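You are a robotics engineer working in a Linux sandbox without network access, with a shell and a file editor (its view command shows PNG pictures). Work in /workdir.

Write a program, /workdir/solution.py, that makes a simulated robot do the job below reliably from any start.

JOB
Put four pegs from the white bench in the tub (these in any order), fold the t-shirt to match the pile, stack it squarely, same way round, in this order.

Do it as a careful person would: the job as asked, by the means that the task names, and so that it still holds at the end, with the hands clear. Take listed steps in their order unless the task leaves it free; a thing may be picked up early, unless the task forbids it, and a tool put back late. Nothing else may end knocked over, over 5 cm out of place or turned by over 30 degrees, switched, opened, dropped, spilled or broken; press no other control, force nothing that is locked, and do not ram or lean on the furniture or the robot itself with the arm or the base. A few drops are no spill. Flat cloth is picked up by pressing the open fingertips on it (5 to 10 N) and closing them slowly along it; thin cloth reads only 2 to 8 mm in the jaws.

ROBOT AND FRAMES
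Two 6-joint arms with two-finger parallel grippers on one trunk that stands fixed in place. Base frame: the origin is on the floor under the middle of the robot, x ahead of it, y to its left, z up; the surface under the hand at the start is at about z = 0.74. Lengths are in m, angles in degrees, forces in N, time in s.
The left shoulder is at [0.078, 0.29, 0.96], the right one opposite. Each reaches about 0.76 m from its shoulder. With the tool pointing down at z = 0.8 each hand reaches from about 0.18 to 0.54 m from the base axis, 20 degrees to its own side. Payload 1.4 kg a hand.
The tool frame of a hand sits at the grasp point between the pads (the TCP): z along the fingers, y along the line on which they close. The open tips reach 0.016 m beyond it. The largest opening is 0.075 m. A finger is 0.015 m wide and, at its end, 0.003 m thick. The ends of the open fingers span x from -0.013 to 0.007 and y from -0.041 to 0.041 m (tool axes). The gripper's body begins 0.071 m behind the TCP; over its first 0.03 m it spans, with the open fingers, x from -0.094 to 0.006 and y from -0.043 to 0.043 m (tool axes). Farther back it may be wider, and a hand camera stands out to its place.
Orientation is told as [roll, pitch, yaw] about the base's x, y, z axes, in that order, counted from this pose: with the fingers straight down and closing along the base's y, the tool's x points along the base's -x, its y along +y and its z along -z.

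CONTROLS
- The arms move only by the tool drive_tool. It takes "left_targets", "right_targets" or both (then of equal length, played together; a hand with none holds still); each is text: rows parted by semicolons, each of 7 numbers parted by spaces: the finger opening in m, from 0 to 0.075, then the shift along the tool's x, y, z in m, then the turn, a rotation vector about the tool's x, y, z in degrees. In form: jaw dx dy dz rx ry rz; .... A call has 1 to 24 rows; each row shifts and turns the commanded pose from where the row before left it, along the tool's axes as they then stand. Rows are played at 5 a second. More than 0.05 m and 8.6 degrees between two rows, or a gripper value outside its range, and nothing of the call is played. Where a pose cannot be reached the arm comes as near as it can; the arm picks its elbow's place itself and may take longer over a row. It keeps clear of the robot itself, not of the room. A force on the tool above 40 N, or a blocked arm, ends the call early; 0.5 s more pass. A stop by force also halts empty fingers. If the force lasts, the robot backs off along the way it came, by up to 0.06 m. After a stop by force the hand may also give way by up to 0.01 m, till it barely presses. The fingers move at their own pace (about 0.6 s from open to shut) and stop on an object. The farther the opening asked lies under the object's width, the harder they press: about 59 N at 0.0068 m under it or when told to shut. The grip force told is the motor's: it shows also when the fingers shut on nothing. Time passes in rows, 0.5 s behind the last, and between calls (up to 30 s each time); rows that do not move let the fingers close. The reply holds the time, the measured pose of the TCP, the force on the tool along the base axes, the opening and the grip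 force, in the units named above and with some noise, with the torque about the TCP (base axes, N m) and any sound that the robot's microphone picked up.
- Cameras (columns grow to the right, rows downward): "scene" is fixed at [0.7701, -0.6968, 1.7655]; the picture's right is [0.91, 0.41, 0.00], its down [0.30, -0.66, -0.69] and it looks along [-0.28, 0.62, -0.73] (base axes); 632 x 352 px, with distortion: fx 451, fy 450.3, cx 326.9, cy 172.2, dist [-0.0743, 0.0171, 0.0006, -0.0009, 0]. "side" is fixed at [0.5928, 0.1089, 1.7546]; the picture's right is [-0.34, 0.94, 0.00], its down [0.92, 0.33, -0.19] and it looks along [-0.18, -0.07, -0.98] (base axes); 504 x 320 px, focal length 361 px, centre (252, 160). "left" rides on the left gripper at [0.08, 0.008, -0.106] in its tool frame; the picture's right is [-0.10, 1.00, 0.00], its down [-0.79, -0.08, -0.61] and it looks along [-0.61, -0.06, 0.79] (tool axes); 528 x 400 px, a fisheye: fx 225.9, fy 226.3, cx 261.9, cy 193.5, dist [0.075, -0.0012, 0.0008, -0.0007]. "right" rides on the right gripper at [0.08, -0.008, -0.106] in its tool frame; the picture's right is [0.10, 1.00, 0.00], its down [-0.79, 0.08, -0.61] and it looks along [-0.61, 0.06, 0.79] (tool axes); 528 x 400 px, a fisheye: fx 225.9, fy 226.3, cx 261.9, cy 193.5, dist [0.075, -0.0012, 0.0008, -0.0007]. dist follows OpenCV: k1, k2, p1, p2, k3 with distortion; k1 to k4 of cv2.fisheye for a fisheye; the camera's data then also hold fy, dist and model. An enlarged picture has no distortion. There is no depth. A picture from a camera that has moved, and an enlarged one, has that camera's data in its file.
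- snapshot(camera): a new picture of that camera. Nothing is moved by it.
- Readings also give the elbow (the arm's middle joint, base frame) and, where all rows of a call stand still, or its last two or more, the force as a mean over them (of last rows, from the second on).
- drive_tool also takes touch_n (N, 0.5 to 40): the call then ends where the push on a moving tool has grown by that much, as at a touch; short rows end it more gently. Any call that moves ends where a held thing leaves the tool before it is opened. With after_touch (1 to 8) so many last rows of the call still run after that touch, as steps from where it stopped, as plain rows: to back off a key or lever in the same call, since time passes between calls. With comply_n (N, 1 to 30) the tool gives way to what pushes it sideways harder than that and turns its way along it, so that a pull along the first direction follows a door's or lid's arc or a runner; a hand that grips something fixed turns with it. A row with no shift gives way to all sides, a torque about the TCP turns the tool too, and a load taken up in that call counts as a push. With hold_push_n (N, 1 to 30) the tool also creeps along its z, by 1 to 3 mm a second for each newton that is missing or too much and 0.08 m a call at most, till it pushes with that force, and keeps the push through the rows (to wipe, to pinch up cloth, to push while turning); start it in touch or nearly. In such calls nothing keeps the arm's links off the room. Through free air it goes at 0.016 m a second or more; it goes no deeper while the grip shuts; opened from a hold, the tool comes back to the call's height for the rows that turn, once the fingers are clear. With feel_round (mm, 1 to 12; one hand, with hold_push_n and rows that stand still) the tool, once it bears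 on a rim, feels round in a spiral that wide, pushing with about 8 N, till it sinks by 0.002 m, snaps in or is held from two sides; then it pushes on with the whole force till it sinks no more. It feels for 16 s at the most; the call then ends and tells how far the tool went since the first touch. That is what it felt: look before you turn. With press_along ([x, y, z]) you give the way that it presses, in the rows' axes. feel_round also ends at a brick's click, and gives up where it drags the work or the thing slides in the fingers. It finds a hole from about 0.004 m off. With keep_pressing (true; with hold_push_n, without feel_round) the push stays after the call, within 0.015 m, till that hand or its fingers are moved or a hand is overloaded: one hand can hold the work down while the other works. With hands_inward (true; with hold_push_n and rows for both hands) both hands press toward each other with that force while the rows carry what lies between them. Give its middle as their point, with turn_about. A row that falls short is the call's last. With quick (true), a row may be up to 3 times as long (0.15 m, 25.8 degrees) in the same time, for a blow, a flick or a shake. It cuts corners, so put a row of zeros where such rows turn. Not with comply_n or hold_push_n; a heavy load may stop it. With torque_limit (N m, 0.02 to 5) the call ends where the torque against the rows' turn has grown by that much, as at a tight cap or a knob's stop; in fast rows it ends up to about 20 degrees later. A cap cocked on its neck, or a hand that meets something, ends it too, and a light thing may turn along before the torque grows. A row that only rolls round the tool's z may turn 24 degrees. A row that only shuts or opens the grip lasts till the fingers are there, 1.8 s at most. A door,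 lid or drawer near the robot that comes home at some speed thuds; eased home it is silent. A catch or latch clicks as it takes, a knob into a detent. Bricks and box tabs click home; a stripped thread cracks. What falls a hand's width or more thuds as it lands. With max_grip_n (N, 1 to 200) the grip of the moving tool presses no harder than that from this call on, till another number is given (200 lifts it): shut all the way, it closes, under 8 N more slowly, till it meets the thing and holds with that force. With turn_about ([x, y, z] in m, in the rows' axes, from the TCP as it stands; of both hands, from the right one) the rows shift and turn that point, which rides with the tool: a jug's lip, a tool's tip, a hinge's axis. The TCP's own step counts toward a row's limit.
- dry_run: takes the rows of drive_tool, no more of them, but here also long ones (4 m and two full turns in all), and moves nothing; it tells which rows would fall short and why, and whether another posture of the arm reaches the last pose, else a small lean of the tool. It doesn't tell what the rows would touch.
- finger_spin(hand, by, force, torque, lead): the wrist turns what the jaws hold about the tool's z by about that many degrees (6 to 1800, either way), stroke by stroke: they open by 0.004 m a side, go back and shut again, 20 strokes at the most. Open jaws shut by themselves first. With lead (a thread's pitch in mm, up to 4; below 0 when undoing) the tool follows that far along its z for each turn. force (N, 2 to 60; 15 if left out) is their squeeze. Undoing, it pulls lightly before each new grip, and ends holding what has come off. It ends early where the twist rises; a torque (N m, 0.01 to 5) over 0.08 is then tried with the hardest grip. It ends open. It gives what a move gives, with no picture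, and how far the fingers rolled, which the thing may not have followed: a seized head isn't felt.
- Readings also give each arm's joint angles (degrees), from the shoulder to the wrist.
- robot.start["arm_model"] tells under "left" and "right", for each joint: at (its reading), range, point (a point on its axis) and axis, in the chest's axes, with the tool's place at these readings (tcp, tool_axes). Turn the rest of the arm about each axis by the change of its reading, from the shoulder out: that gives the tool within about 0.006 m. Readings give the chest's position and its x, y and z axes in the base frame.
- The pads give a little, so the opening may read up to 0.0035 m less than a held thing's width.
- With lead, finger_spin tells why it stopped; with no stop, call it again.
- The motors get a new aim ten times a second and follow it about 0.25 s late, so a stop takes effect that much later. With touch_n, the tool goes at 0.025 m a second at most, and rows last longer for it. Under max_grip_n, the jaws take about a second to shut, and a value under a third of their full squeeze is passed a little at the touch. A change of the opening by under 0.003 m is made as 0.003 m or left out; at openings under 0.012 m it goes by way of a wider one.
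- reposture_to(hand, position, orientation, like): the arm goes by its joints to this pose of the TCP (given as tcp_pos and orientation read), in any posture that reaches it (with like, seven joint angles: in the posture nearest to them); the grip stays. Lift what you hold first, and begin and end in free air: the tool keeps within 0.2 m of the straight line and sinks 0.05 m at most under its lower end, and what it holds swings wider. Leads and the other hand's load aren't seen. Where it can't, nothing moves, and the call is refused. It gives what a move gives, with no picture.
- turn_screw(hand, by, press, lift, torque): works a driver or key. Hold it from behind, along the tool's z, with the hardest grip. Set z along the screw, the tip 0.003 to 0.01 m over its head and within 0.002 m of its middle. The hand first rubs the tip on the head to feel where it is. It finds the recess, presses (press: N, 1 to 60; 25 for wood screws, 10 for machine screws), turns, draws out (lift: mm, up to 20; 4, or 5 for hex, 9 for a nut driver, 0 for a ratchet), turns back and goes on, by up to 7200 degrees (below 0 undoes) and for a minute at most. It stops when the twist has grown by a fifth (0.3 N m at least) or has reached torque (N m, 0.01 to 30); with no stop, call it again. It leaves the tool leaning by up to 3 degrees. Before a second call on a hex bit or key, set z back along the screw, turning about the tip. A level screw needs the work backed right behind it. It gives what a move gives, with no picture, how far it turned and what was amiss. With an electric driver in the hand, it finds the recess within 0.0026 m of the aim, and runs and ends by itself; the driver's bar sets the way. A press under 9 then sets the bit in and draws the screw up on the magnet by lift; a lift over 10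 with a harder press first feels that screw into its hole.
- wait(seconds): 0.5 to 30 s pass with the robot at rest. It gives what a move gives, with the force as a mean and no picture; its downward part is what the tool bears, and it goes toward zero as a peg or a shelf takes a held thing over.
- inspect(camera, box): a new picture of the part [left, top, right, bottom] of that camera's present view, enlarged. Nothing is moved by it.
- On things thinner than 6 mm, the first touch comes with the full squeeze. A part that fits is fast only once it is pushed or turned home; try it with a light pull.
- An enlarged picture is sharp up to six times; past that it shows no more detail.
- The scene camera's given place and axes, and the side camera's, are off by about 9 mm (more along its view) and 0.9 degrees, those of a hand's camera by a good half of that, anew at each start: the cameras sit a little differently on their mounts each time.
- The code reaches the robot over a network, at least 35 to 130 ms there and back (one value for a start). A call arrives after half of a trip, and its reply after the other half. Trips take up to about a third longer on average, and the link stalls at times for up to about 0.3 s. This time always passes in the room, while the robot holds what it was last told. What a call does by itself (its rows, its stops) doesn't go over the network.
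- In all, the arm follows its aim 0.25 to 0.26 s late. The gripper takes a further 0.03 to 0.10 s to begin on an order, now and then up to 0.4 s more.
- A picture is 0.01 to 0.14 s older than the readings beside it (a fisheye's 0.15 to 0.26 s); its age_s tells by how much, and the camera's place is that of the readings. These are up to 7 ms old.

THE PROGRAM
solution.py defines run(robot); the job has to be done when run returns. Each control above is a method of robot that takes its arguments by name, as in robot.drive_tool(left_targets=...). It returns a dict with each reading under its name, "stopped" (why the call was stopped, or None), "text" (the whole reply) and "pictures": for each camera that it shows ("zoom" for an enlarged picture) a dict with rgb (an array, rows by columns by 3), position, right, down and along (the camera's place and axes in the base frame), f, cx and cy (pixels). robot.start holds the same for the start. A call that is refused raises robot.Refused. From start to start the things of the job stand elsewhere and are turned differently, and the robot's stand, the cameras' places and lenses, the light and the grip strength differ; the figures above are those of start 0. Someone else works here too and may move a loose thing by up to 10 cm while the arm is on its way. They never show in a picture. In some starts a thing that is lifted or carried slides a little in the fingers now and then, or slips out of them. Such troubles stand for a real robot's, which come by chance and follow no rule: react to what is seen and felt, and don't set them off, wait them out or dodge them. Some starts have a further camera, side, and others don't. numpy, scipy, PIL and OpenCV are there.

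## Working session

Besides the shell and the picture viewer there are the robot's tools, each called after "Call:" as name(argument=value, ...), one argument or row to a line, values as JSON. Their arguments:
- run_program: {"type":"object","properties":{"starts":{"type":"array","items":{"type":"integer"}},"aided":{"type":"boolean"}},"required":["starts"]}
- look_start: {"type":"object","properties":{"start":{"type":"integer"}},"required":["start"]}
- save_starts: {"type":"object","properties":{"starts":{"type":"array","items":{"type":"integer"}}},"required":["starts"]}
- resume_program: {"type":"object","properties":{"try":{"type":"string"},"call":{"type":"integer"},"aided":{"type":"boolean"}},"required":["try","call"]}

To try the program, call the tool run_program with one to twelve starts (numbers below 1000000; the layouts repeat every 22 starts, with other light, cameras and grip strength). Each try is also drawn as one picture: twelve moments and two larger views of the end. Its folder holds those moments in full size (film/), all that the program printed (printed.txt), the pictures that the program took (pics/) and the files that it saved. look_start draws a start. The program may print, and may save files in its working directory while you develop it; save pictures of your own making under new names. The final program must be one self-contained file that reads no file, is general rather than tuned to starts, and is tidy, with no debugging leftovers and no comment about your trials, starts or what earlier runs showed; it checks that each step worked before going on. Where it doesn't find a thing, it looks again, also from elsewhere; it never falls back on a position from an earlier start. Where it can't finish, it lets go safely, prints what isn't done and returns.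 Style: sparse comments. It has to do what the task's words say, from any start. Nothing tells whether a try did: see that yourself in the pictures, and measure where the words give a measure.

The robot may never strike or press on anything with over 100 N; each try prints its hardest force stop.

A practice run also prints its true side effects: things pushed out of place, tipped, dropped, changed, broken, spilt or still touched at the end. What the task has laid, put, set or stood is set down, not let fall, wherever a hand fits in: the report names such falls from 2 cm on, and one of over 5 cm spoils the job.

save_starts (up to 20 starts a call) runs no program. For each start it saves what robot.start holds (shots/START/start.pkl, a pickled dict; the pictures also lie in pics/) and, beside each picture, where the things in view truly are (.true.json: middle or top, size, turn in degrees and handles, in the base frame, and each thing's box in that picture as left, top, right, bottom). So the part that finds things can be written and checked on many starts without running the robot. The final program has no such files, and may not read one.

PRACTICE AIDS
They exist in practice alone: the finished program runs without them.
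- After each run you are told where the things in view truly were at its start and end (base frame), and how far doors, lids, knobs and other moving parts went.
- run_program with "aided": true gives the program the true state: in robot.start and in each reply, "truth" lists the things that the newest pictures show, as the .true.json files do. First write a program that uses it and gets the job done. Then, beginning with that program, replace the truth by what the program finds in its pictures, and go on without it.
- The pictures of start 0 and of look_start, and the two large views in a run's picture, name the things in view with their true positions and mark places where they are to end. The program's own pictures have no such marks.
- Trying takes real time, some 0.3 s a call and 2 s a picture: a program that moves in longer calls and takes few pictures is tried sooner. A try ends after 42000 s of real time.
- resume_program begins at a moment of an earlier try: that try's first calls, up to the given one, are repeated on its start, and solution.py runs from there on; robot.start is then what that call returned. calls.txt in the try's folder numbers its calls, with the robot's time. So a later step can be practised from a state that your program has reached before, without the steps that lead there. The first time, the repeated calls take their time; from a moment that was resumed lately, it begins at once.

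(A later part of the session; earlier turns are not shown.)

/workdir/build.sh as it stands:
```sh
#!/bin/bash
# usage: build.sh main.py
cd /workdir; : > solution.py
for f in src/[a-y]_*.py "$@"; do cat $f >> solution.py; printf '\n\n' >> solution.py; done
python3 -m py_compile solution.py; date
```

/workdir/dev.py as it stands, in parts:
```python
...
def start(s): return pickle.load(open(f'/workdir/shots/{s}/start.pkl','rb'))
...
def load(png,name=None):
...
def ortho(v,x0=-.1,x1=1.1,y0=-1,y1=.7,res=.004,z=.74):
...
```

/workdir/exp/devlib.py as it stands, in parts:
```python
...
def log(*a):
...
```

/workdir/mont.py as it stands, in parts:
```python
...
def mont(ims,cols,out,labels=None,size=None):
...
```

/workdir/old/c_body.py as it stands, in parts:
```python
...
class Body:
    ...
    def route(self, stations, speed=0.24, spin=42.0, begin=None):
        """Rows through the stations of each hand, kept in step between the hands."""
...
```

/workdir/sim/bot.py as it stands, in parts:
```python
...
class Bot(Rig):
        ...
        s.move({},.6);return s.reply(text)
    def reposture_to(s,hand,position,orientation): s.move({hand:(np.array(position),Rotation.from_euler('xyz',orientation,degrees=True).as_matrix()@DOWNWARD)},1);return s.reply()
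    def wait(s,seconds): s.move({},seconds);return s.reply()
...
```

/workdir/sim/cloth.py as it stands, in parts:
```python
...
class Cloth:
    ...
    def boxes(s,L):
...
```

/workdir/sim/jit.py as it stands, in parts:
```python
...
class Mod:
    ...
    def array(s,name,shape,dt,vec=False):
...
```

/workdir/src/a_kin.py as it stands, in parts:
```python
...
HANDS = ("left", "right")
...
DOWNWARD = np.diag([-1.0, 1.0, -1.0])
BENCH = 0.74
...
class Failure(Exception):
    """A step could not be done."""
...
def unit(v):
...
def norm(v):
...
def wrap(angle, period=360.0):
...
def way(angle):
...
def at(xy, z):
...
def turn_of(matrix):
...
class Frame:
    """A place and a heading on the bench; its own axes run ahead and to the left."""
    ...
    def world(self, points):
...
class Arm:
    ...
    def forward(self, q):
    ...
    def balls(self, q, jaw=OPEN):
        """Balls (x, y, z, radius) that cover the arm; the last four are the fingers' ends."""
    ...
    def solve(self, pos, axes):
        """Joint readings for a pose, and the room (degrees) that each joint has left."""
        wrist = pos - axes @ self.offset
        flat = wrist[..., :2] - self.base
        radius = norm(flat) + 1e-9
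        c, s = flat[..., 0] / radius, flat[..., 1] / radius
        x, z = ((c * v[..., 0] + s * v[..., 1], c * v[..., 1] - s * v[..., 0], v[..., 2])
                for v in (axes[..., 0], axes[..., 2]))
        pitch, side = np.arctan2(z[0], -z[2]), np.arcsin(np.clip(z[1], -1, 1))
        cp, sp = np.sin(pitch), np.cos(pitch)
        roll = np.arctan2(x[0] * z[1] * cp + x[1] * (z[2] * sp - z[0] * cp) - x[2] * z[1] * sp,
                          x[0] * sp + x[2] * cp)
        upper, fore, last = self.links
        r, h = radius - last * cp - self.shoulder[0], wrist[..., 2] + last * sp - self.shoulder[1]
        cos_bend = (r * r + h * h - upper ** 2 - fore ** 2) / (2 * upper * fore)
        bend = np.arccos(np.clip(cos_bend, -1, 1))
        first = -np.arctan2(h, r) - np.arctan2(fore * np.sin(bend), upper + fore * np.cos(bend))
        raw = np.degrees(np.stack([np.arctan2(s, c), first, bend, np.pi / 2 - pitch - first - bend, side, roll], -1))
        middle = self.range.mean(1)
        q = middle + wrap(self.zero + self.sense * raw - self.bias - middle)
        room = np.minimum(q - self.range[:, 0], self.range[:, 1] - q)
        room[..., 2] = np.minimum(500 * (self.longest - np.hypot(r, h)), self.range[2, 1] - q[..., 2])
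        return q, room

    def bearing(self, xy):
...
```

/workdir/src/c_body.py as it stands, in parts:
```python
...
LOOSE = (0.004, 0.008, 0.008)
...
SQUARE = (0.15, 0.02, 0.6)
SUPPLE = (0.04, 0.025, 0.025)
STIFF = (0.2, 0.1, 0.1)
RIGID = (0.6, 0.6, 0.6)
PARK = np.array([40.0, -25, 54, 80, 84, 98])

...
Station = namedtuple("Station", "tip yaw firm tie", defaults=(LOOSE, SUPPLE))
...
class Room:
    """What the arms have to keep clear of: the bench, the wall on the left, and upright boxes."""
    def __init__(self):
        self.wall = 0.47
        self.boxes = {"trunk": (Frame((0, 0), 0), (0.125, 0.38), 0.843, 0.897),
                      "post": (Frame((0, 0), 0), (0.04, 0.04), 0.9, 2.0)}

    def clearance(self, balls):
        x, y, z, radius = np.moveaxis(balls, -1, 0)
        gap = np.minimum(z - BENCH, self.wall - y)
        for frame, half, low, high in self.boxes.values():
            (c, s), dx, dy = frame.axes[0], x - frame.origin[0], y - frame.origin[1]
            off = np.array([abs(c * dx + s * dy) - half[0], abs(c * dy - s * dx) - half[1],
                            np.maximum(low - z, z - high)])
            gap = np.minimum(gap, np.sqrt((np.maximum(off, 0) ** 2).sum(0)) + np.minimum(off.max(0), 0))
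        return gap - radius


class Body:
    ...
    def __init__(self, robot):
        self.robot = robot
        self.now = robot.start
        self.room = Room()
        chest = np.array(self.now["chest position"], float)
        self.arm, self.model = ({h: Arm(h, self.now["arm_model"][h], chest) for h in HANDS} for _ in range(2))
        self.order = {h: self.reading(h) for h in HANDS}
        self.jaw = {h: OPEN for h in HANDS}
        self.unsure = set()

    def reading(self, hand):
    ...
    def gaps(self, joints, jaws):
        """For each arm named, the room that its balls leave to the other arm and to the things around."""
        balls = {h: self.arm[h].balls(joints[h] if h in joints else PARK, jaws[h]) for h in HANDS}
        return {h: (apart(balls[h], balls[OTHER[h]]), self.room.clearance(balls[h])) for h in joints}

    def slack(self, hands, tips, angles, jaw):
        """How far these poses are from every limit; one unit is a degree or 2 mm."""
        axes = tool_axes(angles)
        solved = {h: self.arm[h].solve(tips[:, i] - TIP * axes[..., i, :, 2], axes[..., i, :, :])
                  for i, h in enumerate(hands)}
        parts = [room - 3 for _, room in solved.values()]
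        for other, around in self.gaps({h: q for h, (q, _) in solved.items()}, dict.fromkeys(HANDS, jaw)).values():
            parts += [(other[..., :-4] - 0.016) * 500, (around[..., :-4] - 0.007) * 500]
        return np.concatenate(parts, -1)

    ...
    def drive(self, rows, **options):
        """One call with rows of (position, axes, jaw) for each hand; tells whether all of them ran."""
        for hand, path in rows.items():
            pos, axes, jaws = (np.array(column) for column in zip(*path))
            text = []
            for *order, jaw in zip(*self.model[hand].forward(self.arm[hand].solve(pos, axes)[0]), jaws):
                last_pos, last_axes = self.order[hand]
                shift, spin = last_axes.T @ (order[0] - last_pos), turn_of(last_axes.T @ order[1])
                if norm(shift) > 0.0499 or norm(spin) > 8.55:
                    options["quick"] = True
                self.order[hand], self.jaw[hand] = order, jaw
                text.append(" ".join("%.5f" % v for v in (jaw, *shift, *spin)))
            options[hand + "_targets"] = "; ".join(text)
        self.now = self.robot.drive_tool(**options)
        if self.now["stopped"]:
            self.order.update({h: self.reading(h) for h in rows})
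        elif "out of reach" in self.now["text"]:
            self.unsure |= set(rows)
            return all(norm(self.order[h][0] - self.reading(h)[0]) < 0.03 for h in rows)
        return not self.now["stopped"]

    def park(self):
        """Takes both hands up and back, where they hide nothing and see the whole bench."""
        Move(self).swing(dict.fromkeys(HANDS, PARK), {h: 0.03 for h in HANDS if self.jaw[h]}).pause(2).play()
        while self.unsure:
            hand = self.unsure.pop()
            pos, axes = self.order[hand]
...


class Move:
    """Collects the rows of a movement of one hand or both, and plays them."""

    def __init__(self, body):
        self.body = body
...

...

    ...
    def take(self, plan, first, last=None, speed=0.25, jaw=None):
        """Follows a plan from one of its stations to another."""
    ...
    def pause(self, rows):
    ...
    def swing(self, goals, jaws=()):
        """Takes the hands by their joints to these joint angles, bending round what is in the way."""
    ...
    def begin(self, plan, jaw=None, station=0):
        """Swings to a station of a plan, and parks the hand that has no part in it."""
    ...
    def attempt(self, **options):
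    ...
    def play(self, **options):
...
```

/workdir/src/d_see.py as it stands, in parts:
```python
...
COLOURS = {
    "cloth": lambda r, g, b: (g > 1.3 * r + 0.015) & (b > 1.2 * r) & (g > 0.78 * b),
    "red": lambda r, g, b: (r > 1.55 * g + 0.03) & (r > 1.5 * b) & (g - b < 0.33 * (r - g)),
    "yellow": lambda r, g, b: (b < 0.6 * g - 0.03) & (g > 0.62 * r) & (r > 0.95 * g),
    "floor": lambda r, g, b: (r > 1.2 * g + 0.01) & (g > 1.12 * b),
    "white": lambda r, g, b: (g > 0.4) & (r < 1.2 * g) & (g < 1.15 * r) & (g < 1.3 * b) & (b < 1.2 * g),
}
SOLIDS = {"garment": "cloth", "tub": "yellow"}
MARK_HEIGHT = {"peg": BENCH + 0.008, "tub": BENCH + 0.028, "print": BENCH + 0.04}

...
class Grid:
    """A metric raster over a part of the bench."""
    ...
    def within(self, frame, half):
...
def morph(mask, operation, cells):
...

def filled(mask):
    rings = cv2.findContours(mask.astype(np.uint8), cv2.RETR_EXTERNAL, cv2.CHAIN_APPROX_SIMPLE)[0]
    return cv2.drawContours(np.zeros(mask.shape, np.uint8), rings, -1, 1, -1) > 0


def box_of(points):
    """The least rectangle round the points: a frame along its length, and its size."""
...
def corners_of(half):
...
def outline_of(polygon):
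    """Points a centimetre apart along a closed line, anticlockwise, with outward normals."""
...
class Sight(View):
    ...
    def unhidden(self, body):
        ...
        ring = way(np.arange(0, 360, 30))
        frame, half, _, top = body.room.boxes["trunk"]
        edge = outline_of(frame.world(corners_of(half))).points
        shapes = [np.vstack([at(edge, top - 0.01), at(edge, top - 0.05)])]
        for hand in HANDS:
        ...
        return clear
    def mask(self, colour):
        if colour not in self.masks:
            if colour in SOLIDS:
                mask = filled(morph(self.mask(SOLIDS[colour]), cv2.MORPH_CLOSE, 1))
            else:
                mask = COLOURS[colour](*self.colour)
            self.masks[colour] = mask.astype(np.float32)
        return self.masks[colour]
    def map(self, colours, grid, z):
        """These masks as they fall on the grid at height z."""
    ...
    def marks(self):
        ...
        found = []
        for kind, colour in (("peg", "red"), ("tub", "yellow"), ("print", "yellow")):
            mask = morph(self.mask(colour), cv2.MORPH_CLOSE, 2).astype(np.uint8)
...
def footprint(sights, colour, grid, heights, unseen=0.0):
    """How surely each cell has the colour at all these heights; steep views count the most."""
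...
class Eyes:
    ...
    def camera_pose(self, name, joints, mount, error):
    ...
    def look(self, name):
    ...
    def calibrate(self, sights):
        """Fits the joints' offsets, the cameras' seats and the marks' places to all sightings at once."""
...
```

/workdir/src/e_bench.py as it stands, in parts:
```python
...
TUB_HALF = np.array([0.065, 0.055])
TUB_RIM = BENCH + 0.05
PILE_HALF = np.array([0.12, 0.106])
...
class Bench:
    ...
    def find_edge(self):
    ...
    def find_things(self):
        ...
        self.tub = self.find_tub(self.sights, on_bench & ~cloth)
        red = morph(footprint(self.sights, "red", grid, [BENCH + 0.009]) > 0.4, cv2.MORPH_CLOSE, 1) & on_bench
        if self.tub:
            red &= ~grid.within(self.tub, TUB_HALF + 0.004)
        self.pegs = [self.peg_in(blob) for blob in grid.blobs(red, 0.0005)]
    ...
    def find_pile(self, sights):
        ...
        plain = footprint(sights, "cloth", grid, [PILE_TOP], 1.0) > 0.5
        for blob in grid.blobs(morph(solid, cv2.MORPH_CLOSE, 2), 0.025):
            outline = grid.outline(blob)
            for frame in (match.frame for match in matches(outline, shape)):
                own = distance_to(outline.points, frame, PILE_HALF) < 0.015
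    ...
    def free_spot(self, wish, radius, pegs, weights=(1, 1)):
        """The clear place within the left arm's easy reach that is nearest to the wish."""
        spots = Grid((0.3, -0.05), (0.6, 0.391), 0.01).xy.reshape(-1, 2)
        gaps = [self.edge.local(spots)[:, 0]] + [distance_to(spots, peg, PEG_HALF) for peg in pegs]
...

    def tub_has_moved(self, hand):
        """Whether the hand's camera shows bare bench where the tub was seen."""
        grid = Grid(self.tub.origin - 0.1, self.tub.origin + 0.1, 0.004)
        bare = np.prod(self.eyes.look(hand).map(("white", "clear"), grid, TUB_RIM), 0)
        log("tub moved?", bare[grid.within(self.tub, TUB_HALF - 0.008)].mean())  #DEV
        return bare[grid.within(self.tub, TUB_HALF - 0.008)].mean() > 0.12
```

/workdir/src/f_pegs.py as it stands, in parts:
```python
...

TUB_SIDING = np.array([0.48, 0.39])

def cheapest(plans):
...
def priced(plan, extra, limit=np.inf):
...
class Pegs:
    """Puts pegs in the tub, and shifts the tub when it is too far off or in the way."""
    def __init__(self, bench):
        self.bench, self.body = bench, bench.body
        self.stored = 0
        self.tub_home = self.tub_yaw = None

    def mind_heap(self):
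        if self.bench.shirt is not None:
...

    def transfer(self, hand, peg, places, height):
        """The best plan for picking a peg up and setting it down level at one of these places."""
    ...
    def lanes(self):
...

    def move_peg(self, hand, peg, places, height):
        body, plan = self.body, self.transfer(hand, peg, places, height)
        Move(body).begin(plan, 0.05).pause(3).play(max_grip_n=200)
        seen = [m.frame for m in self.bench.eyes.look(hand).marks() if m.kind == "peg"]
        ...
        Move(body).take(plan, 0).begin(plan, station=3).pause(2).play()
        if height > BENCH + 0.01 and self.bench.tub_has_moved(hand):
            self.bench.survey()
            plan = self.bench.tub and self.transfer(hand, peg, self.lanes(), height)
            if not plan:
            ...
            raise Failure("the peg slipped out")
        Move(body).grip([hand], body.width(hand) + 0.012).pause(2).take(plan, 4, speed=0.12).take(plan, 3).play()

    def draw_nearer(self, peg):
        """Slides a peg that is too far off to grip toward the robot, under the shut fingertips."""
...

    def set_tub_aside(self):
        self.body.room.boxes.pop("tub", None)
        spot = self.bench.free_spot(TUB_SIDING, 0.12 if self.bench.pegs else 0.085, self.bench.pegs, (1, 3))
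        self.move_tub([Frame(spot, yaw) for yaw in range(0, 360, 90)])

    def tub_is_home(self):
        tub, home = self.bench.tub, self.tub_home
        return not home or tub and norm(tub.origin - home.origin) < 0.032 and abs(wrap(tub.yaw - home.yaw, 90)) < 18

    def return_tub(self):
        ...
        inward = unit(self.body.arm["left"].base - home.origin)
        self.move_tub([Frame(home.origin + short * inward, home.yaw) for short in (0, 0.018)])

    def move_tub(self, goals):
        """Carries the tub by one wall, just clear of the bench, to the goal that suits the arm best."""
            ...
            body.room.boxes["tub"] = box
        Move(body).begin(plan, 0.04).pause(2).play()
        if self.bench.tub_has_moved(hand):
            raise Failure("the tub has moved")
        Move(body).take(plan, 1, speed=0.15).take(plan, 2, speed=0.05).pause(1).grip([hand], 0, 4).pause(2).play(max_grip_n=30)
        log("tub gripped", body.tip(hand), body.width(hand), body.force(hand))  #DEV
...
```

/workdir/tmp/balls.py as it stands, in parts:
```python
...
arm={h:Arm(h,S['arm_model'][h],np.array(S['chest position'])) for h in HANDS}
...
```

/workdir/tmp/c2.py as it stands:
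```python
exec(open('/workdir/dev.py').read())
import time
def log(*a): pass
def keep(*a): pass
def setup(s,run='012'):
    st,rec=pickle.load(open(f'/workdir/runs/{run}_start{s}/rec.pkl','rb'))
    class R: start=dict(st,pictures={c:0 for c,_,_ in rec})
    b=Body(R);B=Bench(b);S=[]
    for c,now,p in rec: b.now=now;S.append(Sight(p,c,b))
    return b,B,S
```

```bash
cd /workdir && export OPENBLAS_NUM_THREADS=1 && cat > tmp/x.py <<'E'
exec(open('/workdir/tmp/c2.py').read())
for s,h,peg,n in((4,'right',Frame((.682,-.041),59),3),(13,'left',Frame((.179,.208),80),0),(18,'left',Frame((.22,-.063),180),2)):
    b,B,S=setup(s);B.sights=S[16:20];B.eyes.calibrate(S[16:20]+S[4:16]);B.find_edge();B.find_things();P=Pegs(B);P.stored=n;P.mind_heap()
    if s==18: B.tub=Frame((.48,.39),0)
    pl=P.transfer(h,peg,P.lanes(),.759)
    for p in pl.poses[h]:
        q=b.arm[h].solve(*p)[0];bl=b.model[h].balls(q,.05);r=Room();r.wall=9;bl2=bl.copy()
        (f,half,lo,hi)=r.boxes['trunk'];g=norm(np.maximum(abs(bl[:,:3]-[0,0,.87])-[.125,.38,.027],0))-bl[:,3];k=g[3:].argmin()+3
        g2=norm(bl[:,:2])-bl[:,3];k2=g2.argmin()
        print(s,q.round(),'trunk',k,bl[k],g[k].round(3),'post',k2,bl[k2],g2[k2].round(3))
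E
python3 tmp/x.py; cat tmp/balls.py | head -40
```

```text
4 [ 15.  66.  42.  29.  65. -28.] trunk 3 [ 0.3125 -0.2301  1.066   0.055 ] 0.197 post 0 [ 0.1376 -0.2785  0.9866  0.045 ] 0.266
4 [ 15.  75.  40.  25.  64. -29.] trunk 3 [ 0.325  -0.2274  1.0296  0.055 ] 0.185 post 0 [ 0.1408 -0.2779  0.9775  0.045 ] 0.266
4 [ 15.  78.  39.  23.  64. -29.] trunk 3 [ 0.3287 -0.2266  1.014   0.055 ] 0.18 post 0 [ 0.1417 -0.2777  0.9736  0.045 ] 0.267
4 [ 71.  46.  65.  41. 125.  44.] trunk 14 [0.1687 0.1449 0.9231 0.018 ] 0.033 post 3 [ 0.1292 -0.1034  1.1451  0.055 ] 0.11
4 [ 70.  51.  73.  29. 122.  43.] trunk 14 [0.1715 0.142  0.8504 0.018 ] 0.028 post 3 [ 0.1382 -0.0889  1.1264  0.055 ] 0.109
4 [ 70.  56.  76.  21. 122.  43.] trunk 14 [0.1717 0.1418 0.7995 0.018 ] 0.046 post 3 [ 0.1432 -0.0757  1.1072  0.055 ] 0.107
13 [-10.   2. 148.  51.  64.  57.] trunk 17 [0.1594 0.2734 0.901  0.025 ] 0.01 post 14 [0.1881 0.2004 0.9992 0.018 ] 0.257
13 [-12.  19. 156.  24.  63.  56.] trunk 17 [0.153  0.2733 0.8287 0.025 ] 0.006 post 14 [0.1776 0.2027 0.9297 0.018 ] 0.251
13 [-12.  27. 157.  14.  63.  57.] trunk 17 [0.1515 0.2728 0.8027 0.025 ] 0.023 post 14 [0.1762 0.2021 0.9037 0.018 ] 0.25
13 [-9. 27. 97. 56. 65. 92.] trunk 15 [0.3921 0.3366 0.9357 0.025 ] 0.245 post 0 [0.1093 0.3083 1.0189 0.045 ] 0.282
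13 [ -7.  33. 105.  41.  71.  97.] trunk 15 [0.3904 0.3294 0.8662 0.025 ] 0.24 post 0 [0.1155 0.3068 1.0155 0.045 ] 0.283
13 [ -7.  40. 107.  32.  71.  97.] trunk 3 [0.2471 0.3223 1.1634 0.055 ] 0.238 post 0 [0.1217 0.3074 1.0109 0.045 ] 0.286
18 [  67.   30.   93.   63.   81. -111.] trunk 15 [ 0.1667 -0.0933  0.9369  0.025 ] 0.033 post 6 [0.1623 0.06   1.188  0.04  ] 0.133
18 [  67.   37.   99.   50.   81. -111.] trunk 16 [ 0.1635 -0.0079  0.8719  0.025 ] 0.014 post 4 [0.1434 0.1051 1.2205 0.048 ] 0.13
18 [  67.   41.  100.   46.   81. -111.] trunk 16 [ 0.1636 -0.008   0.8461  0.025 ] 0.014 post 4 [0.1494 0.0909 1.2085 0.048 ] 0.127
18 [-12.  35.  73.  64.  89.  -9.] trunk 3 [0.2289 0.3356 1.1753 0.055 ] 0.242 post 0 [0.1169 0.3121 1.0138 0.045 ] 0.288
18 [-12.  40.  84.  49.  89.  -9.] trunk 14 [0.3612 0.3834 0.9353 0.018 ] 0.221 post 0 [0.1211 0.313  1.0104 0.045 ] 0.291
18 [-12.  45.  88.  40.  89.  -9.] trunk 14 [0.3616 0.3835 0.8847 0.018 ] 0.219 post 0 [0.1252 0.3138 1.0066 0.045 ] 0.293
exec(open('dev.py').read())
import re
ims=[]
for s,c in [(4,'side'),(7,'side'),(13,'side'),(3,'scene'),(5,'scene'),(7,'scene')]:
    S=start(s);v=View(S['pictures'][c],c);im=cv2.resize(v.rgb[...,::-1],None,fx=3,fy=3,interpolation=cv2.INTER_CUBIC);A=[]
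    for h in HANDS:
        a=Arm(h,S['arm_model'][h],np.array(S['chest position']));B=a.balls(a.q0)
        for b in B:
            p=(v.project(b[:3])+.5)*3;r=b[3]*v.focal[0]*3/((b[:3]-v.pos)@v.axes[:,2]);cv2.circle(im,(int(p[0]),int(p[1])),int(r),(0,255,0),1);A.append(p)
    A=np.array(A);lo=np.maximum(A.min(0)-70,0).astype(int);hi=(A.max(0)+70).astype(int);im=im[lo[1]:hi[1],lo[0]:hi[0]];f=min(560/im.shape[1],420/im.shape[0]);ims.append(cv2.resize(im,None,fx=f,fy=f,interpolation=cv2.INTER_AREA))
mont(ims,3,'v/a.png');print(a.links,a.offset,a.shoulder,a.range.T)
arm={h:Arm(h,S['arm_model'][h],np.array(S['chest position'])) for h in HANDS}
for L,R in [(((.291,-.105),-12,0),((.629,-.207),33,25)),(((.629,.055),-32,35),((.321,.081),-32,0)),(((.309,-.168),58,-10),((.596,-.096),57,30)),(((.614,.121),-49,30),((.313,.157),-58,-5)),(((.372,-.05),-14,0),((.353,-.209),-14,0)),(((.314,.059),44,0),((.279,-.076),-3,0))]:
    o=[]
    for z in(.76,.83,.95):
        B=[arm[h].balls(arm[h].solve(at(p[0],z),facing(p[1],p[2]))[0],.05) for h,p in zip(HANDS,(L,R))];D=norm(B[0][:,None,:3]-B[1][:,:3])-B[0][:,None,3]-B[1][:,3];o.append((D.min().round(3).item(),divmod(int(D.argmin()),len(D))))
    print(o)
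```

```bash
cd /workdir && export OPENBLAS_NUM_THREADS=1 && cat > tmp/x.py <<'E'
exec(open('/workdir/tmp/c2.py').read())
b,B,S=setup(4);v=S[19];e=B.eyes
G=Grid((.15,-.8),(.82,.5),.03);pts=at(G.xy,.76)
side=np.array([start(s)['pictures']['side']['position'] for s in range(22)])
for q in([40,-25,54,80,84,98],[40,-25,58,86,84,98],[40,-30,66,86,84,98],[35,-32,68,86,84,98],[32,-34,70,86,84,92],[32,-34,70,86,84,104],[32,-38,70,86,84,98],[32,-36,78,86,84,98],[40,-34,72,86,92,98],[40,-34,72,86,76,98]):
    q=np.array(q,float);pos,ax=e.camera_pose('right',q,v.mount,np.zeros(6));c=unit(pts-pos)@ax;ok=c[...,2]>np.cos(1.0)
    bl=b.arm['right'].balls(q,.03);bl2=np.vstack([bl,bl*[1,-1,1,1]])
    occ=[(c0[0]+(bl2[:,0]+bl2[:,3]-c0[0])*(c0[2]-.74)/(c0[2]-bl2[:,2])).max() for c0 in side]
    print(q,'tcp',b.arm['right'].forward(q)[0].round(2),'cam',pos.round(2),ax[:,2].round(2),'xmin@y',[G.xy[ok[:,j].argmax(),j,0].round(2).item() for j in(2,8,15,26,36)],'occ',np.sort(occ)[[-1,-3,-6]].round(2),'ygap',(-bl[:,1]-bl[:,3]).min().round(3),'post',(norm(bl[:,:2])-bl[:,3]).min().round(2),'ymin',(bl[:,1]-bl[:,3]).min().round(2))
E
python3 tmp/x.py
```

```text
[ 40. -25.  54.  80.  84.  98.] tcp [ 0.17 -0.13  1.37] cam [ 0.05 -0.14  1.41] [ 0.95  0.11 -0.3 ] xmin@y [0.48, 0.39, 0.3, 0.24, 0.27] occ [ 0.17  0.06 -0.01] ygap 0.113 post 0.13 ymin -0.44
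[ 40. -25.  58.  86.  84.  98.] tcp [ 0.17 -0.12  1.33] cam [ 0.06 -0.14  1.39] [ 0.9   0.07 -0.43] xmin@y [0.36, 0.27, 0.18, 0.15, 0.21] occ [ 0.19  0.08 -0.01] ygap 0.111 post 0.13 ymin -0.44
[ 40. -30.  66.  86.  84.  98.] tcp [ 0.16 -0.13  1.3 ] cam [ 0.05 -0.14  1.37] [ 0.88  0.05 -0.47] xmin@y [0.33, 0.21, 0.15, 0.15, 0.18] occ [ 0.17  0.08 -0.01] ygap 0.119 post 0.13 ymin -0.46
[ 35. -32.  68.  86.  84.  98.] tcp [ 0.17 -0.15  1.3 ] cam [ 0.05 -0.15  1.36] [ 0.88 -0.03 -0.47] xmin@y [0.27, 0.18, 0.15, 0.15, 0.21] occ [ 0.17  0.08 -0.02] ygap 0.127 post 0.13 ymin -0.45
[ 32. -34.  70.  86.  84.  92.] tcp [ 0.17 -0.16  1.29] cam [ 0.05 -0.15  1.35] [ 0.91 -0.05 -0.42] xmin@y [0.27, 0.21, 0.15, 0.18, 0.27] occ [ 0.16  0.07 -0.02] ygap 0.133 post 0.14 ymin -0.45
[ 32. -34.  70.  86.  84. 104.] tcp [ 0.17 -0.16  1.3 ] cam [ 0.06 -0.15  1.37] [ 0.85 -0.08 -0.53] xmin@y [0.18, 0.15, 0.15, 0.15, 0.24] occ [ 0.17  0.08 -0.02] ygap 0.129 post 0.14 ymin -0.45
[ 32. -38.  70.  86.  84.  98.] tcp [ 0.15 -0.17  1.3 ] cam [ 0.03 -0.17  1.36] [ 0.9  -0.05 -0.42] xmin@y [0.24, 0.18, 0.15, 0.15, 0.27] occ [ 0.12  0.03 -0.02] ygap 0.146 post 0.15 ymin -0.45
[ 32. -36.  78.  86.  84.  98.] tcp [ 0.17 -0.16  1.26] cam [ 0.06 -0.15  1.33] [ 0.83 -0.1  -0.54] xmin@y [0.18, 0.15, 0.15, 0.15, 0.24] occ [ 0.18  0.1  -0.  ] ygap 0.124 post 0.14 ymin -0.45
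[ 40. -34.  72.  86.  92.  98.] tcp [ 0.17 -0.16  1.28] cam [ 0.06 -0.15  1.34] [ 0.89 -0.09 -0.45] xmin@y [0.24, 0.18, 0.15, 0.15, 0.27] occ [ 0.17  0.08 -0.02] ygap 0.124 post 0.13 ymin -0.47
[ 40. -34.  72.  86.  76.  98.] tcp [ 0.13 -0.13  1.29] cam [ 0.03 -0.16  1.36] [ 0.83  0.17 -0.53] xmin@y [0.36, 0.21, 0.15, 0.15, 0.15] occ [ 0.15  0.06 -0.02] ygap 0.114 post 0.14 ymin -0.47
```

```bash
cd /workdir && export OPENBLAS_NUM_THREADS=1 && cat > tmp/x.py <<'E'
exec(open('/workdir/tmp/c2.py').read())
ims=[]
for s in(5,21,9,20,15):
    for c in('side','scene','left','right'):
        f=sorted(glob.glob(f'runs/012_start{s}/pics/*_{c}.png'))[-1];ims.append(ortho(load(f),.3,.66,.2,.56,.0015,.77))
mont(ims,8,'v/a.png')
E
python3 tmp/x.py; grep -h "tub moved" runs/012_start{9,14,21}/log.txt | cut -d' ' -f6 | cut -c1-5 | tr '\n' ' '
```

```text
0.221 0.026 0.0 0.0 0.000 0.346 0.408 0.428 0.423 0.476 0.488 0.404 0.479 0.414 0.120 0.108 0.0 0.0 0.0 0.224 0.093 0.001 0.000 0.0 0.001 
```

View /workdir/v/a.png

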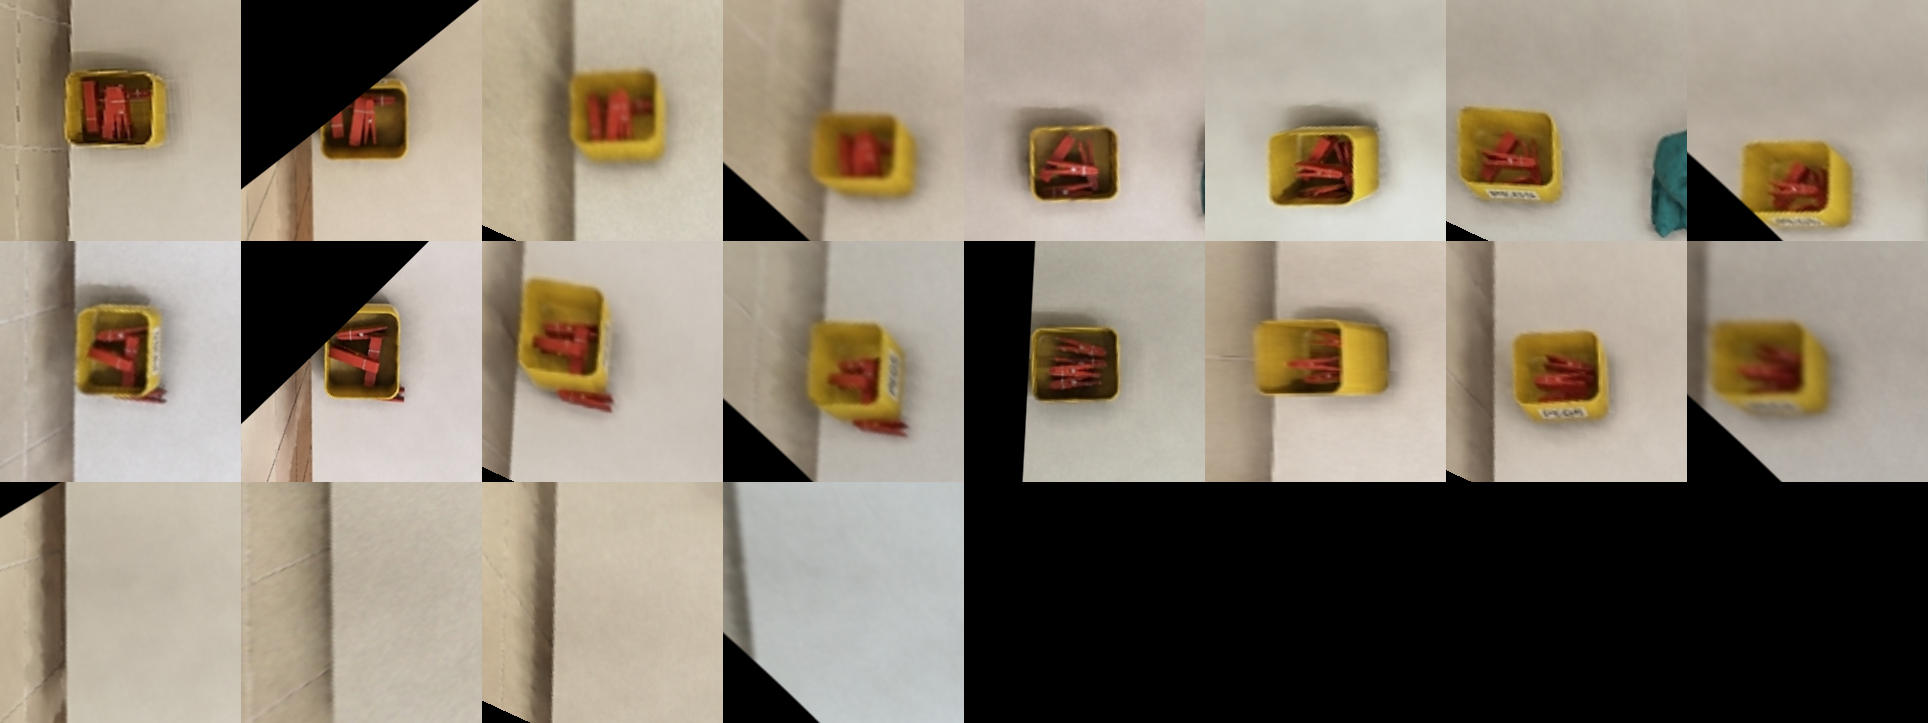

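```bash
cd /workdir && cat > tmp/ed.py <<'E'
def sub(f,a,b,n=1):
    p='/workdir/'+(f if '/' in f else 'src/'+f+'.py');s=open(p).read();assert s.count(a)>=1,(f,a[:70]);assert n!=1 or s.count(a)==1,('many',f,a[:70]);open(p,'w').write(s.replace(a,b))
def cut(f,a,b,new):
    p='/workdir/'+(f if '/' in f else 'src/'+f+'.py');s=open(p).read();i=s.index(a);j=s.index(b,i) if b else len(s);open(p,'w').write(s[:i]+new+s[j:])
E
cat > tmp/x.py <<'E'
from ed import *
sub('c_body','PARK = np.array([40.0, -25, 54, 80, 84, 98])','PARK = np.array([34.0, -28, 66, 84, 84, 101])\nTRUNK_HALF = np.array([0.125, 0.38])\nTRUNK_TOP = 0.897')
sub('c_body','(Frame((0, 0), 0), (0.125, 0.38), 0.843, 0.897)','(Frame((0, 0), 0), TRUNK_HALF + 0.024, 0.825, TRUNK_TOP + 0.008)')
sub('a_kin','500 * (self.longest - np.hypot(r, h))','2 + 500 * (self.longest - np.hypot(r, h))')
cut('c_body','        if self.now["stopped"]:\n','    def park','''        short = "out of reach" in self.now["text"]
        if short:
            self.unsure |= set(rows)
            self.caution = min(self.caution + 0.004 * ("would meet" in self.now["text"]), 0.012)
        if self.now["stopped"] or short and any(self.strayed(h) for h in rows):
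            self.order.update({h: self.reading(h) for h in rows})
            return False
        return True

    def strayed(self, hand):
        (pos, axes), (true_pos, true_axes) = self.order[hand], self.reading(hand)
        return norm(pos - true_pos) > 0.025 or norm(turn_of(axes.T @ true_axes)) > 7

''')
sub('c_body','        self.unsure = set()\n','        self.unsure, self.caution = set(), 0.0\n')
sub('c_body','[(other[..., :-4] - 0.016) * 500, (around[..., :-4] - 0.007) * 500]','[(other[..., :-4] - 0.016 - self.caution) * 500, (around[..., :-4] - 0.005) * 500]')
sub('c_body','self.room.clearance(balls[h]))','self.room.clearance(balls[h], self.caution))')
sub('c_body','def clearance(self, balls):','def clearance(self, balls, caution):')
sub('c_body','+ np.minimum(off.max(0), 0))','+ np.minimum(off.max(0), 0) - caution)')
cut('c_body','        Move(self).swing(dict.fromkeys','\n\nclass Move','''        for _ in range(3):
            with contextlib.suppress(Failure):
                if Move(self).swing(dict.fromkeys(HANDS, PARK), {h: 0.03 for h in HANDS if self.jaw[h]}).pause(1).attempt():
                    break
        else:
            self.unsure = set(HANDS)
        for hand in sorted(self.unsure):
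            pos, axes = self.model[hand].forward(PARK)
            angles = Rotation.from_matrix(axes @ DOWNWARD).as_euler("xyz", degrees=True)
            self.now = self.robot.reposture_to(hand=hand, position=pos.tolist(), orientation=angles.tolist(),
                                               like=np.insert(PARK, 2, 0).tolist())
            self.order[hand] = self.reading(hand) if self.now["stopped"] else (pos, axes)
            self.unsure.remove(hand)
''')
sub('sim/bot.py','def reposture_to(s,hand,position,orientation)','def reposture_to(s,hand,position,orientation,like=None)')
sub('d_see','''        frame, half, _, top = body.room.boxes["trunk"]
        edge = outline_of(frame.world(corners_of(half))).points
        shapes = [np.vstack([at(edge, top - 0.01), at(edge, top - 0.05)])]''','''        edge = outline_of(corners_of(TRUNK_HALF)).points
        shapes = [np.vstack([at(edge, TRUNK_TOP - 0.01), at(edge, TRUNK_TOP - 0.05)])]''')
sub('d_see','(b < 0.6 * g - 0.03)','(b < 0.58 * g - 0.012)')
sub('d_see','SOLIDS = {"garment": "cloth", "tub": "yellow"}\n','')
sub('d_see','''def filled(mask):
    rings = cv2.findContours(mask.astype(np.uint8), cv2.RETR_EXTERNAL, cv2.CHAIN_APPROX_SIMPLE)[0]
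    return cv2.drawContours(np.zeros(mask.shape, np.uint8), rings, -1, 1, -1) > 0''','''def filled(mask, convex=False):
    solid = np.zeros(mask.shape, np.uint8)
    for ring in cv2.findContours(mask.astype(np.uint8), cv2.RETR_EXTERNAL, cv2.CHAIN_APPROX_SIMPLE)[0]:
        cv2.fillPoly(solid, [cv2.convexHull(ring) if convex else ring], 1)
    return solid > 0''')
cut('d_see','            if colour in SOLIDS:','            else:\n                mask = COLOURS','''            if colour == "garment":
                mask = filled(morph(self.mask("cloth"), cv2.MORPH_CLOSE, 1))
            elif colour == "tub":
                mask = filled(morph(self.mask("yellow"), cv2.MORPH_CLOSE, 2), convex=True)
            elif colour == "peg":
                mask = self.mask("red") > self.mask("tub")
''')
sub('d_see','(("peg", "red"), ("tub", "yellow"), ("print", "yellow"))','(("peg", "peg"), ("tub", "tub"), ("print", "yellow"))')
sub('e_bench','footprint(self.sights, "red", grid','footprint(self.sights, "peg", grid')
sub('e_bench','TUB_HALF + 0.004)','TUB_HALF - 0.004)')
sub('e_bench','cv2.MORPH_CLOSE, 2), 0.025)','cv2.MORPH_CLOSE, 2), 0.012)')
sub('e_bench','''            outline = grid.outline(blob)
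            for frame in''','''            alone = box_of(grid.xy[blob])[1][0] < 2 * PILE_HALF[0] + 0.05
            outline = grid.outline(filled(blob, convex=alone))
            for frame in''')
cut('e_bench','    def tub_has_moved',None,'''    def tub_has_moved(self, hand):
        """Whether the hand's camera shows bare bench where the tub was seen."""
        grid = Grid(self.tub.origin - 0.1, self.tub.origin + 0.1, 0.004)
        white, clear, tub = self.eyes.look(hand).map(("white", "clear", "tub"), grid, TUB_RIM - 0.015)
        log("tub moved?", (white * clear * (1 - tub))[grid.within(self.tub, TUB_HALF - 0.008)].mean())  #DEV
        return (white * clear * (1 - tub))[grid.within(self.tub, TUB_HALF - 0.008)].mean() > 0.12
''')
sub('e_bench','(0.6, 0.391)','(0.56, 0.381)')
sub('f_pegs','[0.48, 0.39]','[0.48, 0.38]')
cut('f_pegs','    def transfer','    def move_peg','''    def transfer(self, hand, peg, spot=None):
        """The best plan for picking a peg up and setting it down level, in the tub or else on a spot of the bench."""
        out, plans = self.body.arm[hand].bearing, []
        if spot is None:
            (place, height), grips, limit = self.next_berth(), [0], 4
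        else:
            place, height = Frame(spot, peg.yaw + out(spot) - out(peg.origin)), BENCH + 0.006
            grips, limit = [0, -0.015, 0.015, -0.027, 0.027], 25
        for grip, flip in itertools.product(grips, (0, 180)):
            here, there = peg.world([grip, 0]), Frame(place.origin, place.yaw + flip).world([grip, 0])
            twist = wrap(place.yaw + flip - peg.yaw - out(there) + out(here))
            yaw = peg.yaw + out(there) - out(here) + twist
            path = [Station(at(here, BENCH + 0.1), peg.yaw), Station(at(here, BENCH + 0.03), peg.yaw, LOOSE, STIFF),
                    Station(at(here, BENCH + 0.004), peg.yaw, SQUARE, RIGID),
                    Station(at(there, BENCH + 0.14), yaw, LOOSE, (0, 0.2, 0.2)),
                    Station(at(there, BENCH + 0.07), yaw, LOOSE, RIGID), Station(at(there, height), yaw, SUPPLE, RIGID)]
            if abs(twist) < 125:
                plans.append(priced(self.body.plan({hand: path}, 0.045), 200 * abs(grip), limit))
        return cheapest(plans)

    def next_berth(self):
        """Three pegs go side by side on the tub's floor, and further ones across them."""
        tub = self.bench.tub
        if self.stored < 3:
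            return Frame(tub.world([(-0.023, 0.023, 0)[self.stored], 0]), tub.yaw + 90), BENCH + 0.014
        return Frame(tub.origin, tub.yaw), BENCH + 0.028

    def store_one(self):
        bench, arms = self.bench, self.body.arm
        self.mind_heap()
        if norm(bench.tub.origin - arms["left"].base) > 0.545:
            return self.set_tub_aside()
        self.turns += 1
        peg = bench.pegs[self.turns % len(bench.pegs)]
        hands = sorted(HANDS, key=lambda h: abs(norm(peg.origin - arms[h].base) - 0.35))
        for spot, hand in itertools.product((None, bench.free_spot((0.45, 0.12), 0.085, bench.pegs)), hands):
            if self.transfer(hand, peg, spot):
                return self.move_peg(hand, peg, spot)
        return self.draw_nearer(hands[0], peg)

''')
sub('f_pegs','self.stored = 0','self.stored = self.turns = 0')
sub('f_pegs','places, height','spot',0)
sub('f_pegs','begin(plan, 0.05).pause(3)','begin(plan, 0.045).pause(3)')
sub('f_pegs','if height > BENCH + 0.01 and self','if spot is None and self')
sub('f_pegs','self.transfer(hand, peg, self.lanes(), height)','self.transfer(hand, peg)')
sub('f_pegs','''            plan = self.bench.tub and self.transfer(hand, peg)
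            if not plan:
                raise Failure("the tub has gone out of reach")
''','''            if not (self.bench.tub and self.transfer(hand, peg)):
                spot = peg.origin
            plan = self.transfer(hand, peg, spot) or plan
''')
sub('f_pegs','.take(plan, 4, speed=0.12).take(plan, 3).play()\n','.take(plan, 4, speed=0.12).take(plan, 3).play()\n        self.stored += spot is None\n')
cut('f_pegs','    def draw_nearer','    def set_tub_aside','''    def draw_nearer(self, hand, peg):
        """Hooks the shut fingertips behind a peg that is too far off to grip, and draws it in."""
        out = self.body.arm[hand].bearing(peg.origin)
        along, across = peg.axes * np.sign(peg.axes @ way(out))[:, None]
        pull = -unit(across + 1.5 * way(out))
        for back, beyond in ((0.004, 0.028), (0.014, 0.024), (0.024, 0.022), (0.03, 0.016)):
            spot = peg.origin - back * along + beyond * across
            steps = ((0, 0.07), (0, 0.03), (0, 0.001), (0.085, 0.001), (0.075, 0.08))
            plan = cheapest(priced(self.body.plan({hand: [Station(at(spot + far * pull, BENCH + up), out + spin, SUPPLE, STIFF)
                                                          for far, up in steps]}, 0.004), 0, 45) for spin in (-25, 0, 25))
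            if plan:
                log("hook", peg.origin, back, plan.cost, plan.poses[hand][2][1][2])  #DEV
                return Move(self.body).begin(plan, 0.004).take(plan, 1, speed=0.12).take(plan, 2, speed=0.04).pause(1) \\
                    .take(plan, 3, speed=0.05).pause(1).take(plan, 4).play()
        raise Failure("a peg is out of reach")

    def tub_in_the_way(self):
        x, y = self.bench.tub.origin
        return y < 0.345 and x < 0.85

''')
sub('f_pegs','''        self.move_tub([Frame(spot, yaw) for yaw in range(0, 360, 90)])''','''        halfway = self.bench.free_spot((0.5, 0.2), 0.12, self.bench.pegs)
        self.move_tub([Frame(spot, yaw) for yaw in (0, 180)], [Frame(spot, yaw) for yaw in (90, 270)],
                      [Frame(halfway, yaw) for yaw in range(0, 360, 90)])''')
sub('f_pegs','< 0.032 and abs(wrap(tub.yaw - home.yaw, 90)) < 18','< 0.034 and abs(wrap(tub.yaw - home.yaw, 90)) < 20')
sub('f_pegs','''        self.move_tub([Frame(home.origin + short * inward, home.yaw) for short in (0, 0.018)])''','''        self.move_tub([home], [Frame(home.origin + 0.015 * inward, home.yaw + spin) for spin in (0, -10, 10)],
                      [Frame(home.origin + 0.15 * inward, home.yaw)])''')
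cut('f_pegs','    def move_tub','        Move(body).begin(plan, 0.04)','''    def tub_routes(self, tub, goals):
        """Plans, each with its goal, for carrying the tub by one of its walls."""
        for goal, side, along in itertools.product(goals, range(4), (0, -0.022, 0.022)):
            wall = Frame((0, 0), 90 * side).world([TUB_HALF[side % 2] - 0.003, along])
            spin, yaw = wrap(goal.yaw - tub.yaw), tub.yaw + 90 * side + 90
            path = []
            for share, up in ((0, 0.09), (0, 0.036), (0, 0), (0, 0.05), (0.5, 0.05), (1, 0.05), (1, -0.002), (1, 0.08)):
                frame = Frame(tub.origin + share * (goal.origin - tub.origin), tub.yaw + share * spin)
                path.append(Station(at(frame.world(wall), TUB_RIM - 0.021 + up), yaw + share * spin,
                                    LOOSE if up else (0.4, 0.04, 0.6), RIGID if 1 < len(path) < 7 else STIFF))
            plan = abs(spin) < 100 and priced(self.body.plan({"left": path}, 0.04), 150 * abs(along) + abs(spin) / 30, 40)
            if plan:
                yield plan, goal

    def move_tub(self, *choices):
        """Carries the tub to a goal of the first choice that the arm can serve."""
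        body, tub, hand = self.body, self.bench.tub, "left"
        if self.tub_home:
            tub = Frame(tub.origin, self.tub_yaw + wrap(tub.yaw - self.tub_yaw, 90))
        body.room.boxes.pop("tub", None)
        routes = next(filter(None, (list(self.tub_routes(tub, goals)) for goals in choices)), None)
        body.room.boxes["tub"] = tub, TUB_HALF, BENCH, TUB_RIM
        if not routes:
            raise Failure("the tub cannot be reached")
        plan, goal = min(routes, key=lambda route: route[0].cost)
        log("tub plan", plan.cost, goal.origin, goal.yaw, plan.poses[hand][2][1][:, 2])  #DEV
''')
sub('f_pegs','''        if self.bench.tub_has_moved(hand):
            raise Failure("the tub has moved")
''','''        self.doubted = not self.doubted and self.bench.tub_has_moved(hand)
        if self.doubted:
            raise Failure("the tub has moved")
''')
sub('f_pegs','        self.tub_home = self.tub_yaw = None\n','        self.tub_home = self.tub_yaw = None\n        self.doubted = False\n')
E
cd tmp && python3 x.py && cd .. && ./build.sh exp/devlib.py exp/e7.py && cd sim && export OPENBLAS_NUM_THREADS=1 && time python3 go.py 0 4 5 6 13 14 15 18 20 21 9 16
```

```text
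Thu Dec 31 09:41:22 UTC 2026
0 t=177/18 pegs 4 tub 0.002 0 pile 0.000 [] 0 []
4 t=163/17 pegs 4 tub 0.003 0 pile 0.000 [] 0 []
5 t=167/18 pegs 4 tub 0.003 -0 pile 0.000 [] 0 []
6 t=120/13 pegs 4 tub 0.000 0 pile 0.000 [] 0 []
13 t=115/23 pegs 3 tub 0.000 0 pile 0.000 [] 9 ['a peg is out of reach']
14 t=174/19 pegs 4 tub 0.003 -0 pile 0.000 [] 0 []
15 t=153/15 pegs 4 tub 0.001 -0 pile 0.000 [] 0 []
18 t=185/19 pegs 4 tub 0.001 -0 pile 0.000 [] 0 []
20 t=166/17 pegs 4 tub 0.003 -1 pile 0.000 [] 0 []
21 t=138/14 pegs 4 tub 0.007 -5 pile 0.000 [] 0 []
9 t=122/13 pegs 4 tub 0.003 -1 pile 0.000 [] 0 []
16 t=118/12 pegs 4 tub 0.000 0 pile 0.000 [] 0 []
real	1m41.435s
user	3m16.964s
sys	0m2.661s
```

```bash
cd /workdir && cat > tmp/x.py <<'E'
from ed import *
sub('f_pegs','peg.yaw, SQUARE, RIGID)','peg.yaw, (0.14, 0.02, 0.17), RIGID)')
E
cd tmp && python3 x.py && cd .. && ./build.sh exp/devlib.py exp/e7.py && cd sim && export OPENBLAS_NUM_THREADS=1 && time python3 go.py 0 13 14 18 5 11; cd ..; grep -h "hook\| peg [lr]" tmp/w/{0,13,14,18}_0/log.txt | cut -c1-120
```

```text
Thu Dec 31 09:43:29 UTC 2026
0 t=161/16 pegs 4 tub 0.002 0 pile 0.000 [] 0 []
13 t=161/17 pegs 4 tub 0.004 3 pile 0.000 [] 0 []
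14 t=155/16 pegs 4 tub 0.003 -0 pile 0.000 [] 0 []
18 t=168/16 pegs 4 tub 0.001 -0 pile 0.000 [] 0 []
5 t=166/17 pegs 4 tub 0.003 0 pile 0.000 [] 0 []
11 t=134/14 pegs 4 tub 0.003 -0 pile 0.000 [] 0 []
[34 39s 6] hook [0.73  0.044] 0.004 20.9401 [-0.478  0.725 -0.495]
[43 52s 7] peg left [0.484 0.067] 0.0081 [array([-0.001,  0.   ])]
[55 69s 8] peg left [0.586 0.207] 0.0904 []
[67 85s 9] peg left [ 0.347 -0.191] 3.3775 [array([ 0.001, -0.001])]
[79 103s 11] peg left [0.661 0.051] 8.5286 []
[90 118s 12] peg left [0.447 0.12 ] 0.0014 [array([-0.001, -0.   ])]
[36 42s 6] peg left [0.428 0.083] 0.0007 [array([-0.001, -0.   ])]
[48 57s 7] peg left [0.691 0.368] 4.2466 [array([-0.002, -0.   ])]
[59 73s 9] peg left [0.174 0.209] 17.0788 []
[70 88s 10] peg left [0.452 0.097] 0.0016 [array([-0.001, -0.   ])]
[82 104s 11] peg left [ 0.215 -0.087] 0.2178 []
[94 120s 13] peg left [0.349 0.139] 0.0015 [array([-0., -0.])]
[47 58s 7] peg left [0.447 0.076] 0.1044 [array([-0.001,  0.001])]
[59 74s 8] peg left [0.383 0.322] 1.1592 [array([-0.003,  0.   ])]
[69 87s 10] hook [0.73  0.388] 0.004 12.4672 [-0.688 -0.354 -0.634]
[78 100s 11] peg left [0.262 0.263] 2.2437 [array([-0.001,  0.   ])]
[88 113s 12] hook [0.664 0.375] 0.004 8.8871 [-0.603 -0.079 -0.794]
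[97 126s 14] peg left [0.607 0.355] 2.932 [array([-0.006, -0.01 ])]
[47 58s 7] peg left [ 0.222 -0.056] 0.4788 []
[58 73s 8] peg left [ 0.358 -0.017] 0.2163 [array([ 0.001, -0.   ])]
[70 91s 10] peg left [0.448 0.121] 0.2094 []
[82 107s 11] peg left [0.221 0.306] 0.7236 []
[94 123s 12] peg left [0.761 0.266] 17.0646 [array([-0.002,  0.   ])]
[105 139s 14] peg left [0.451 0.121] 0.0009 [array([0., 0.])]
real	0m50.306s
user	1m35.949s
sys	0m1.283s
```

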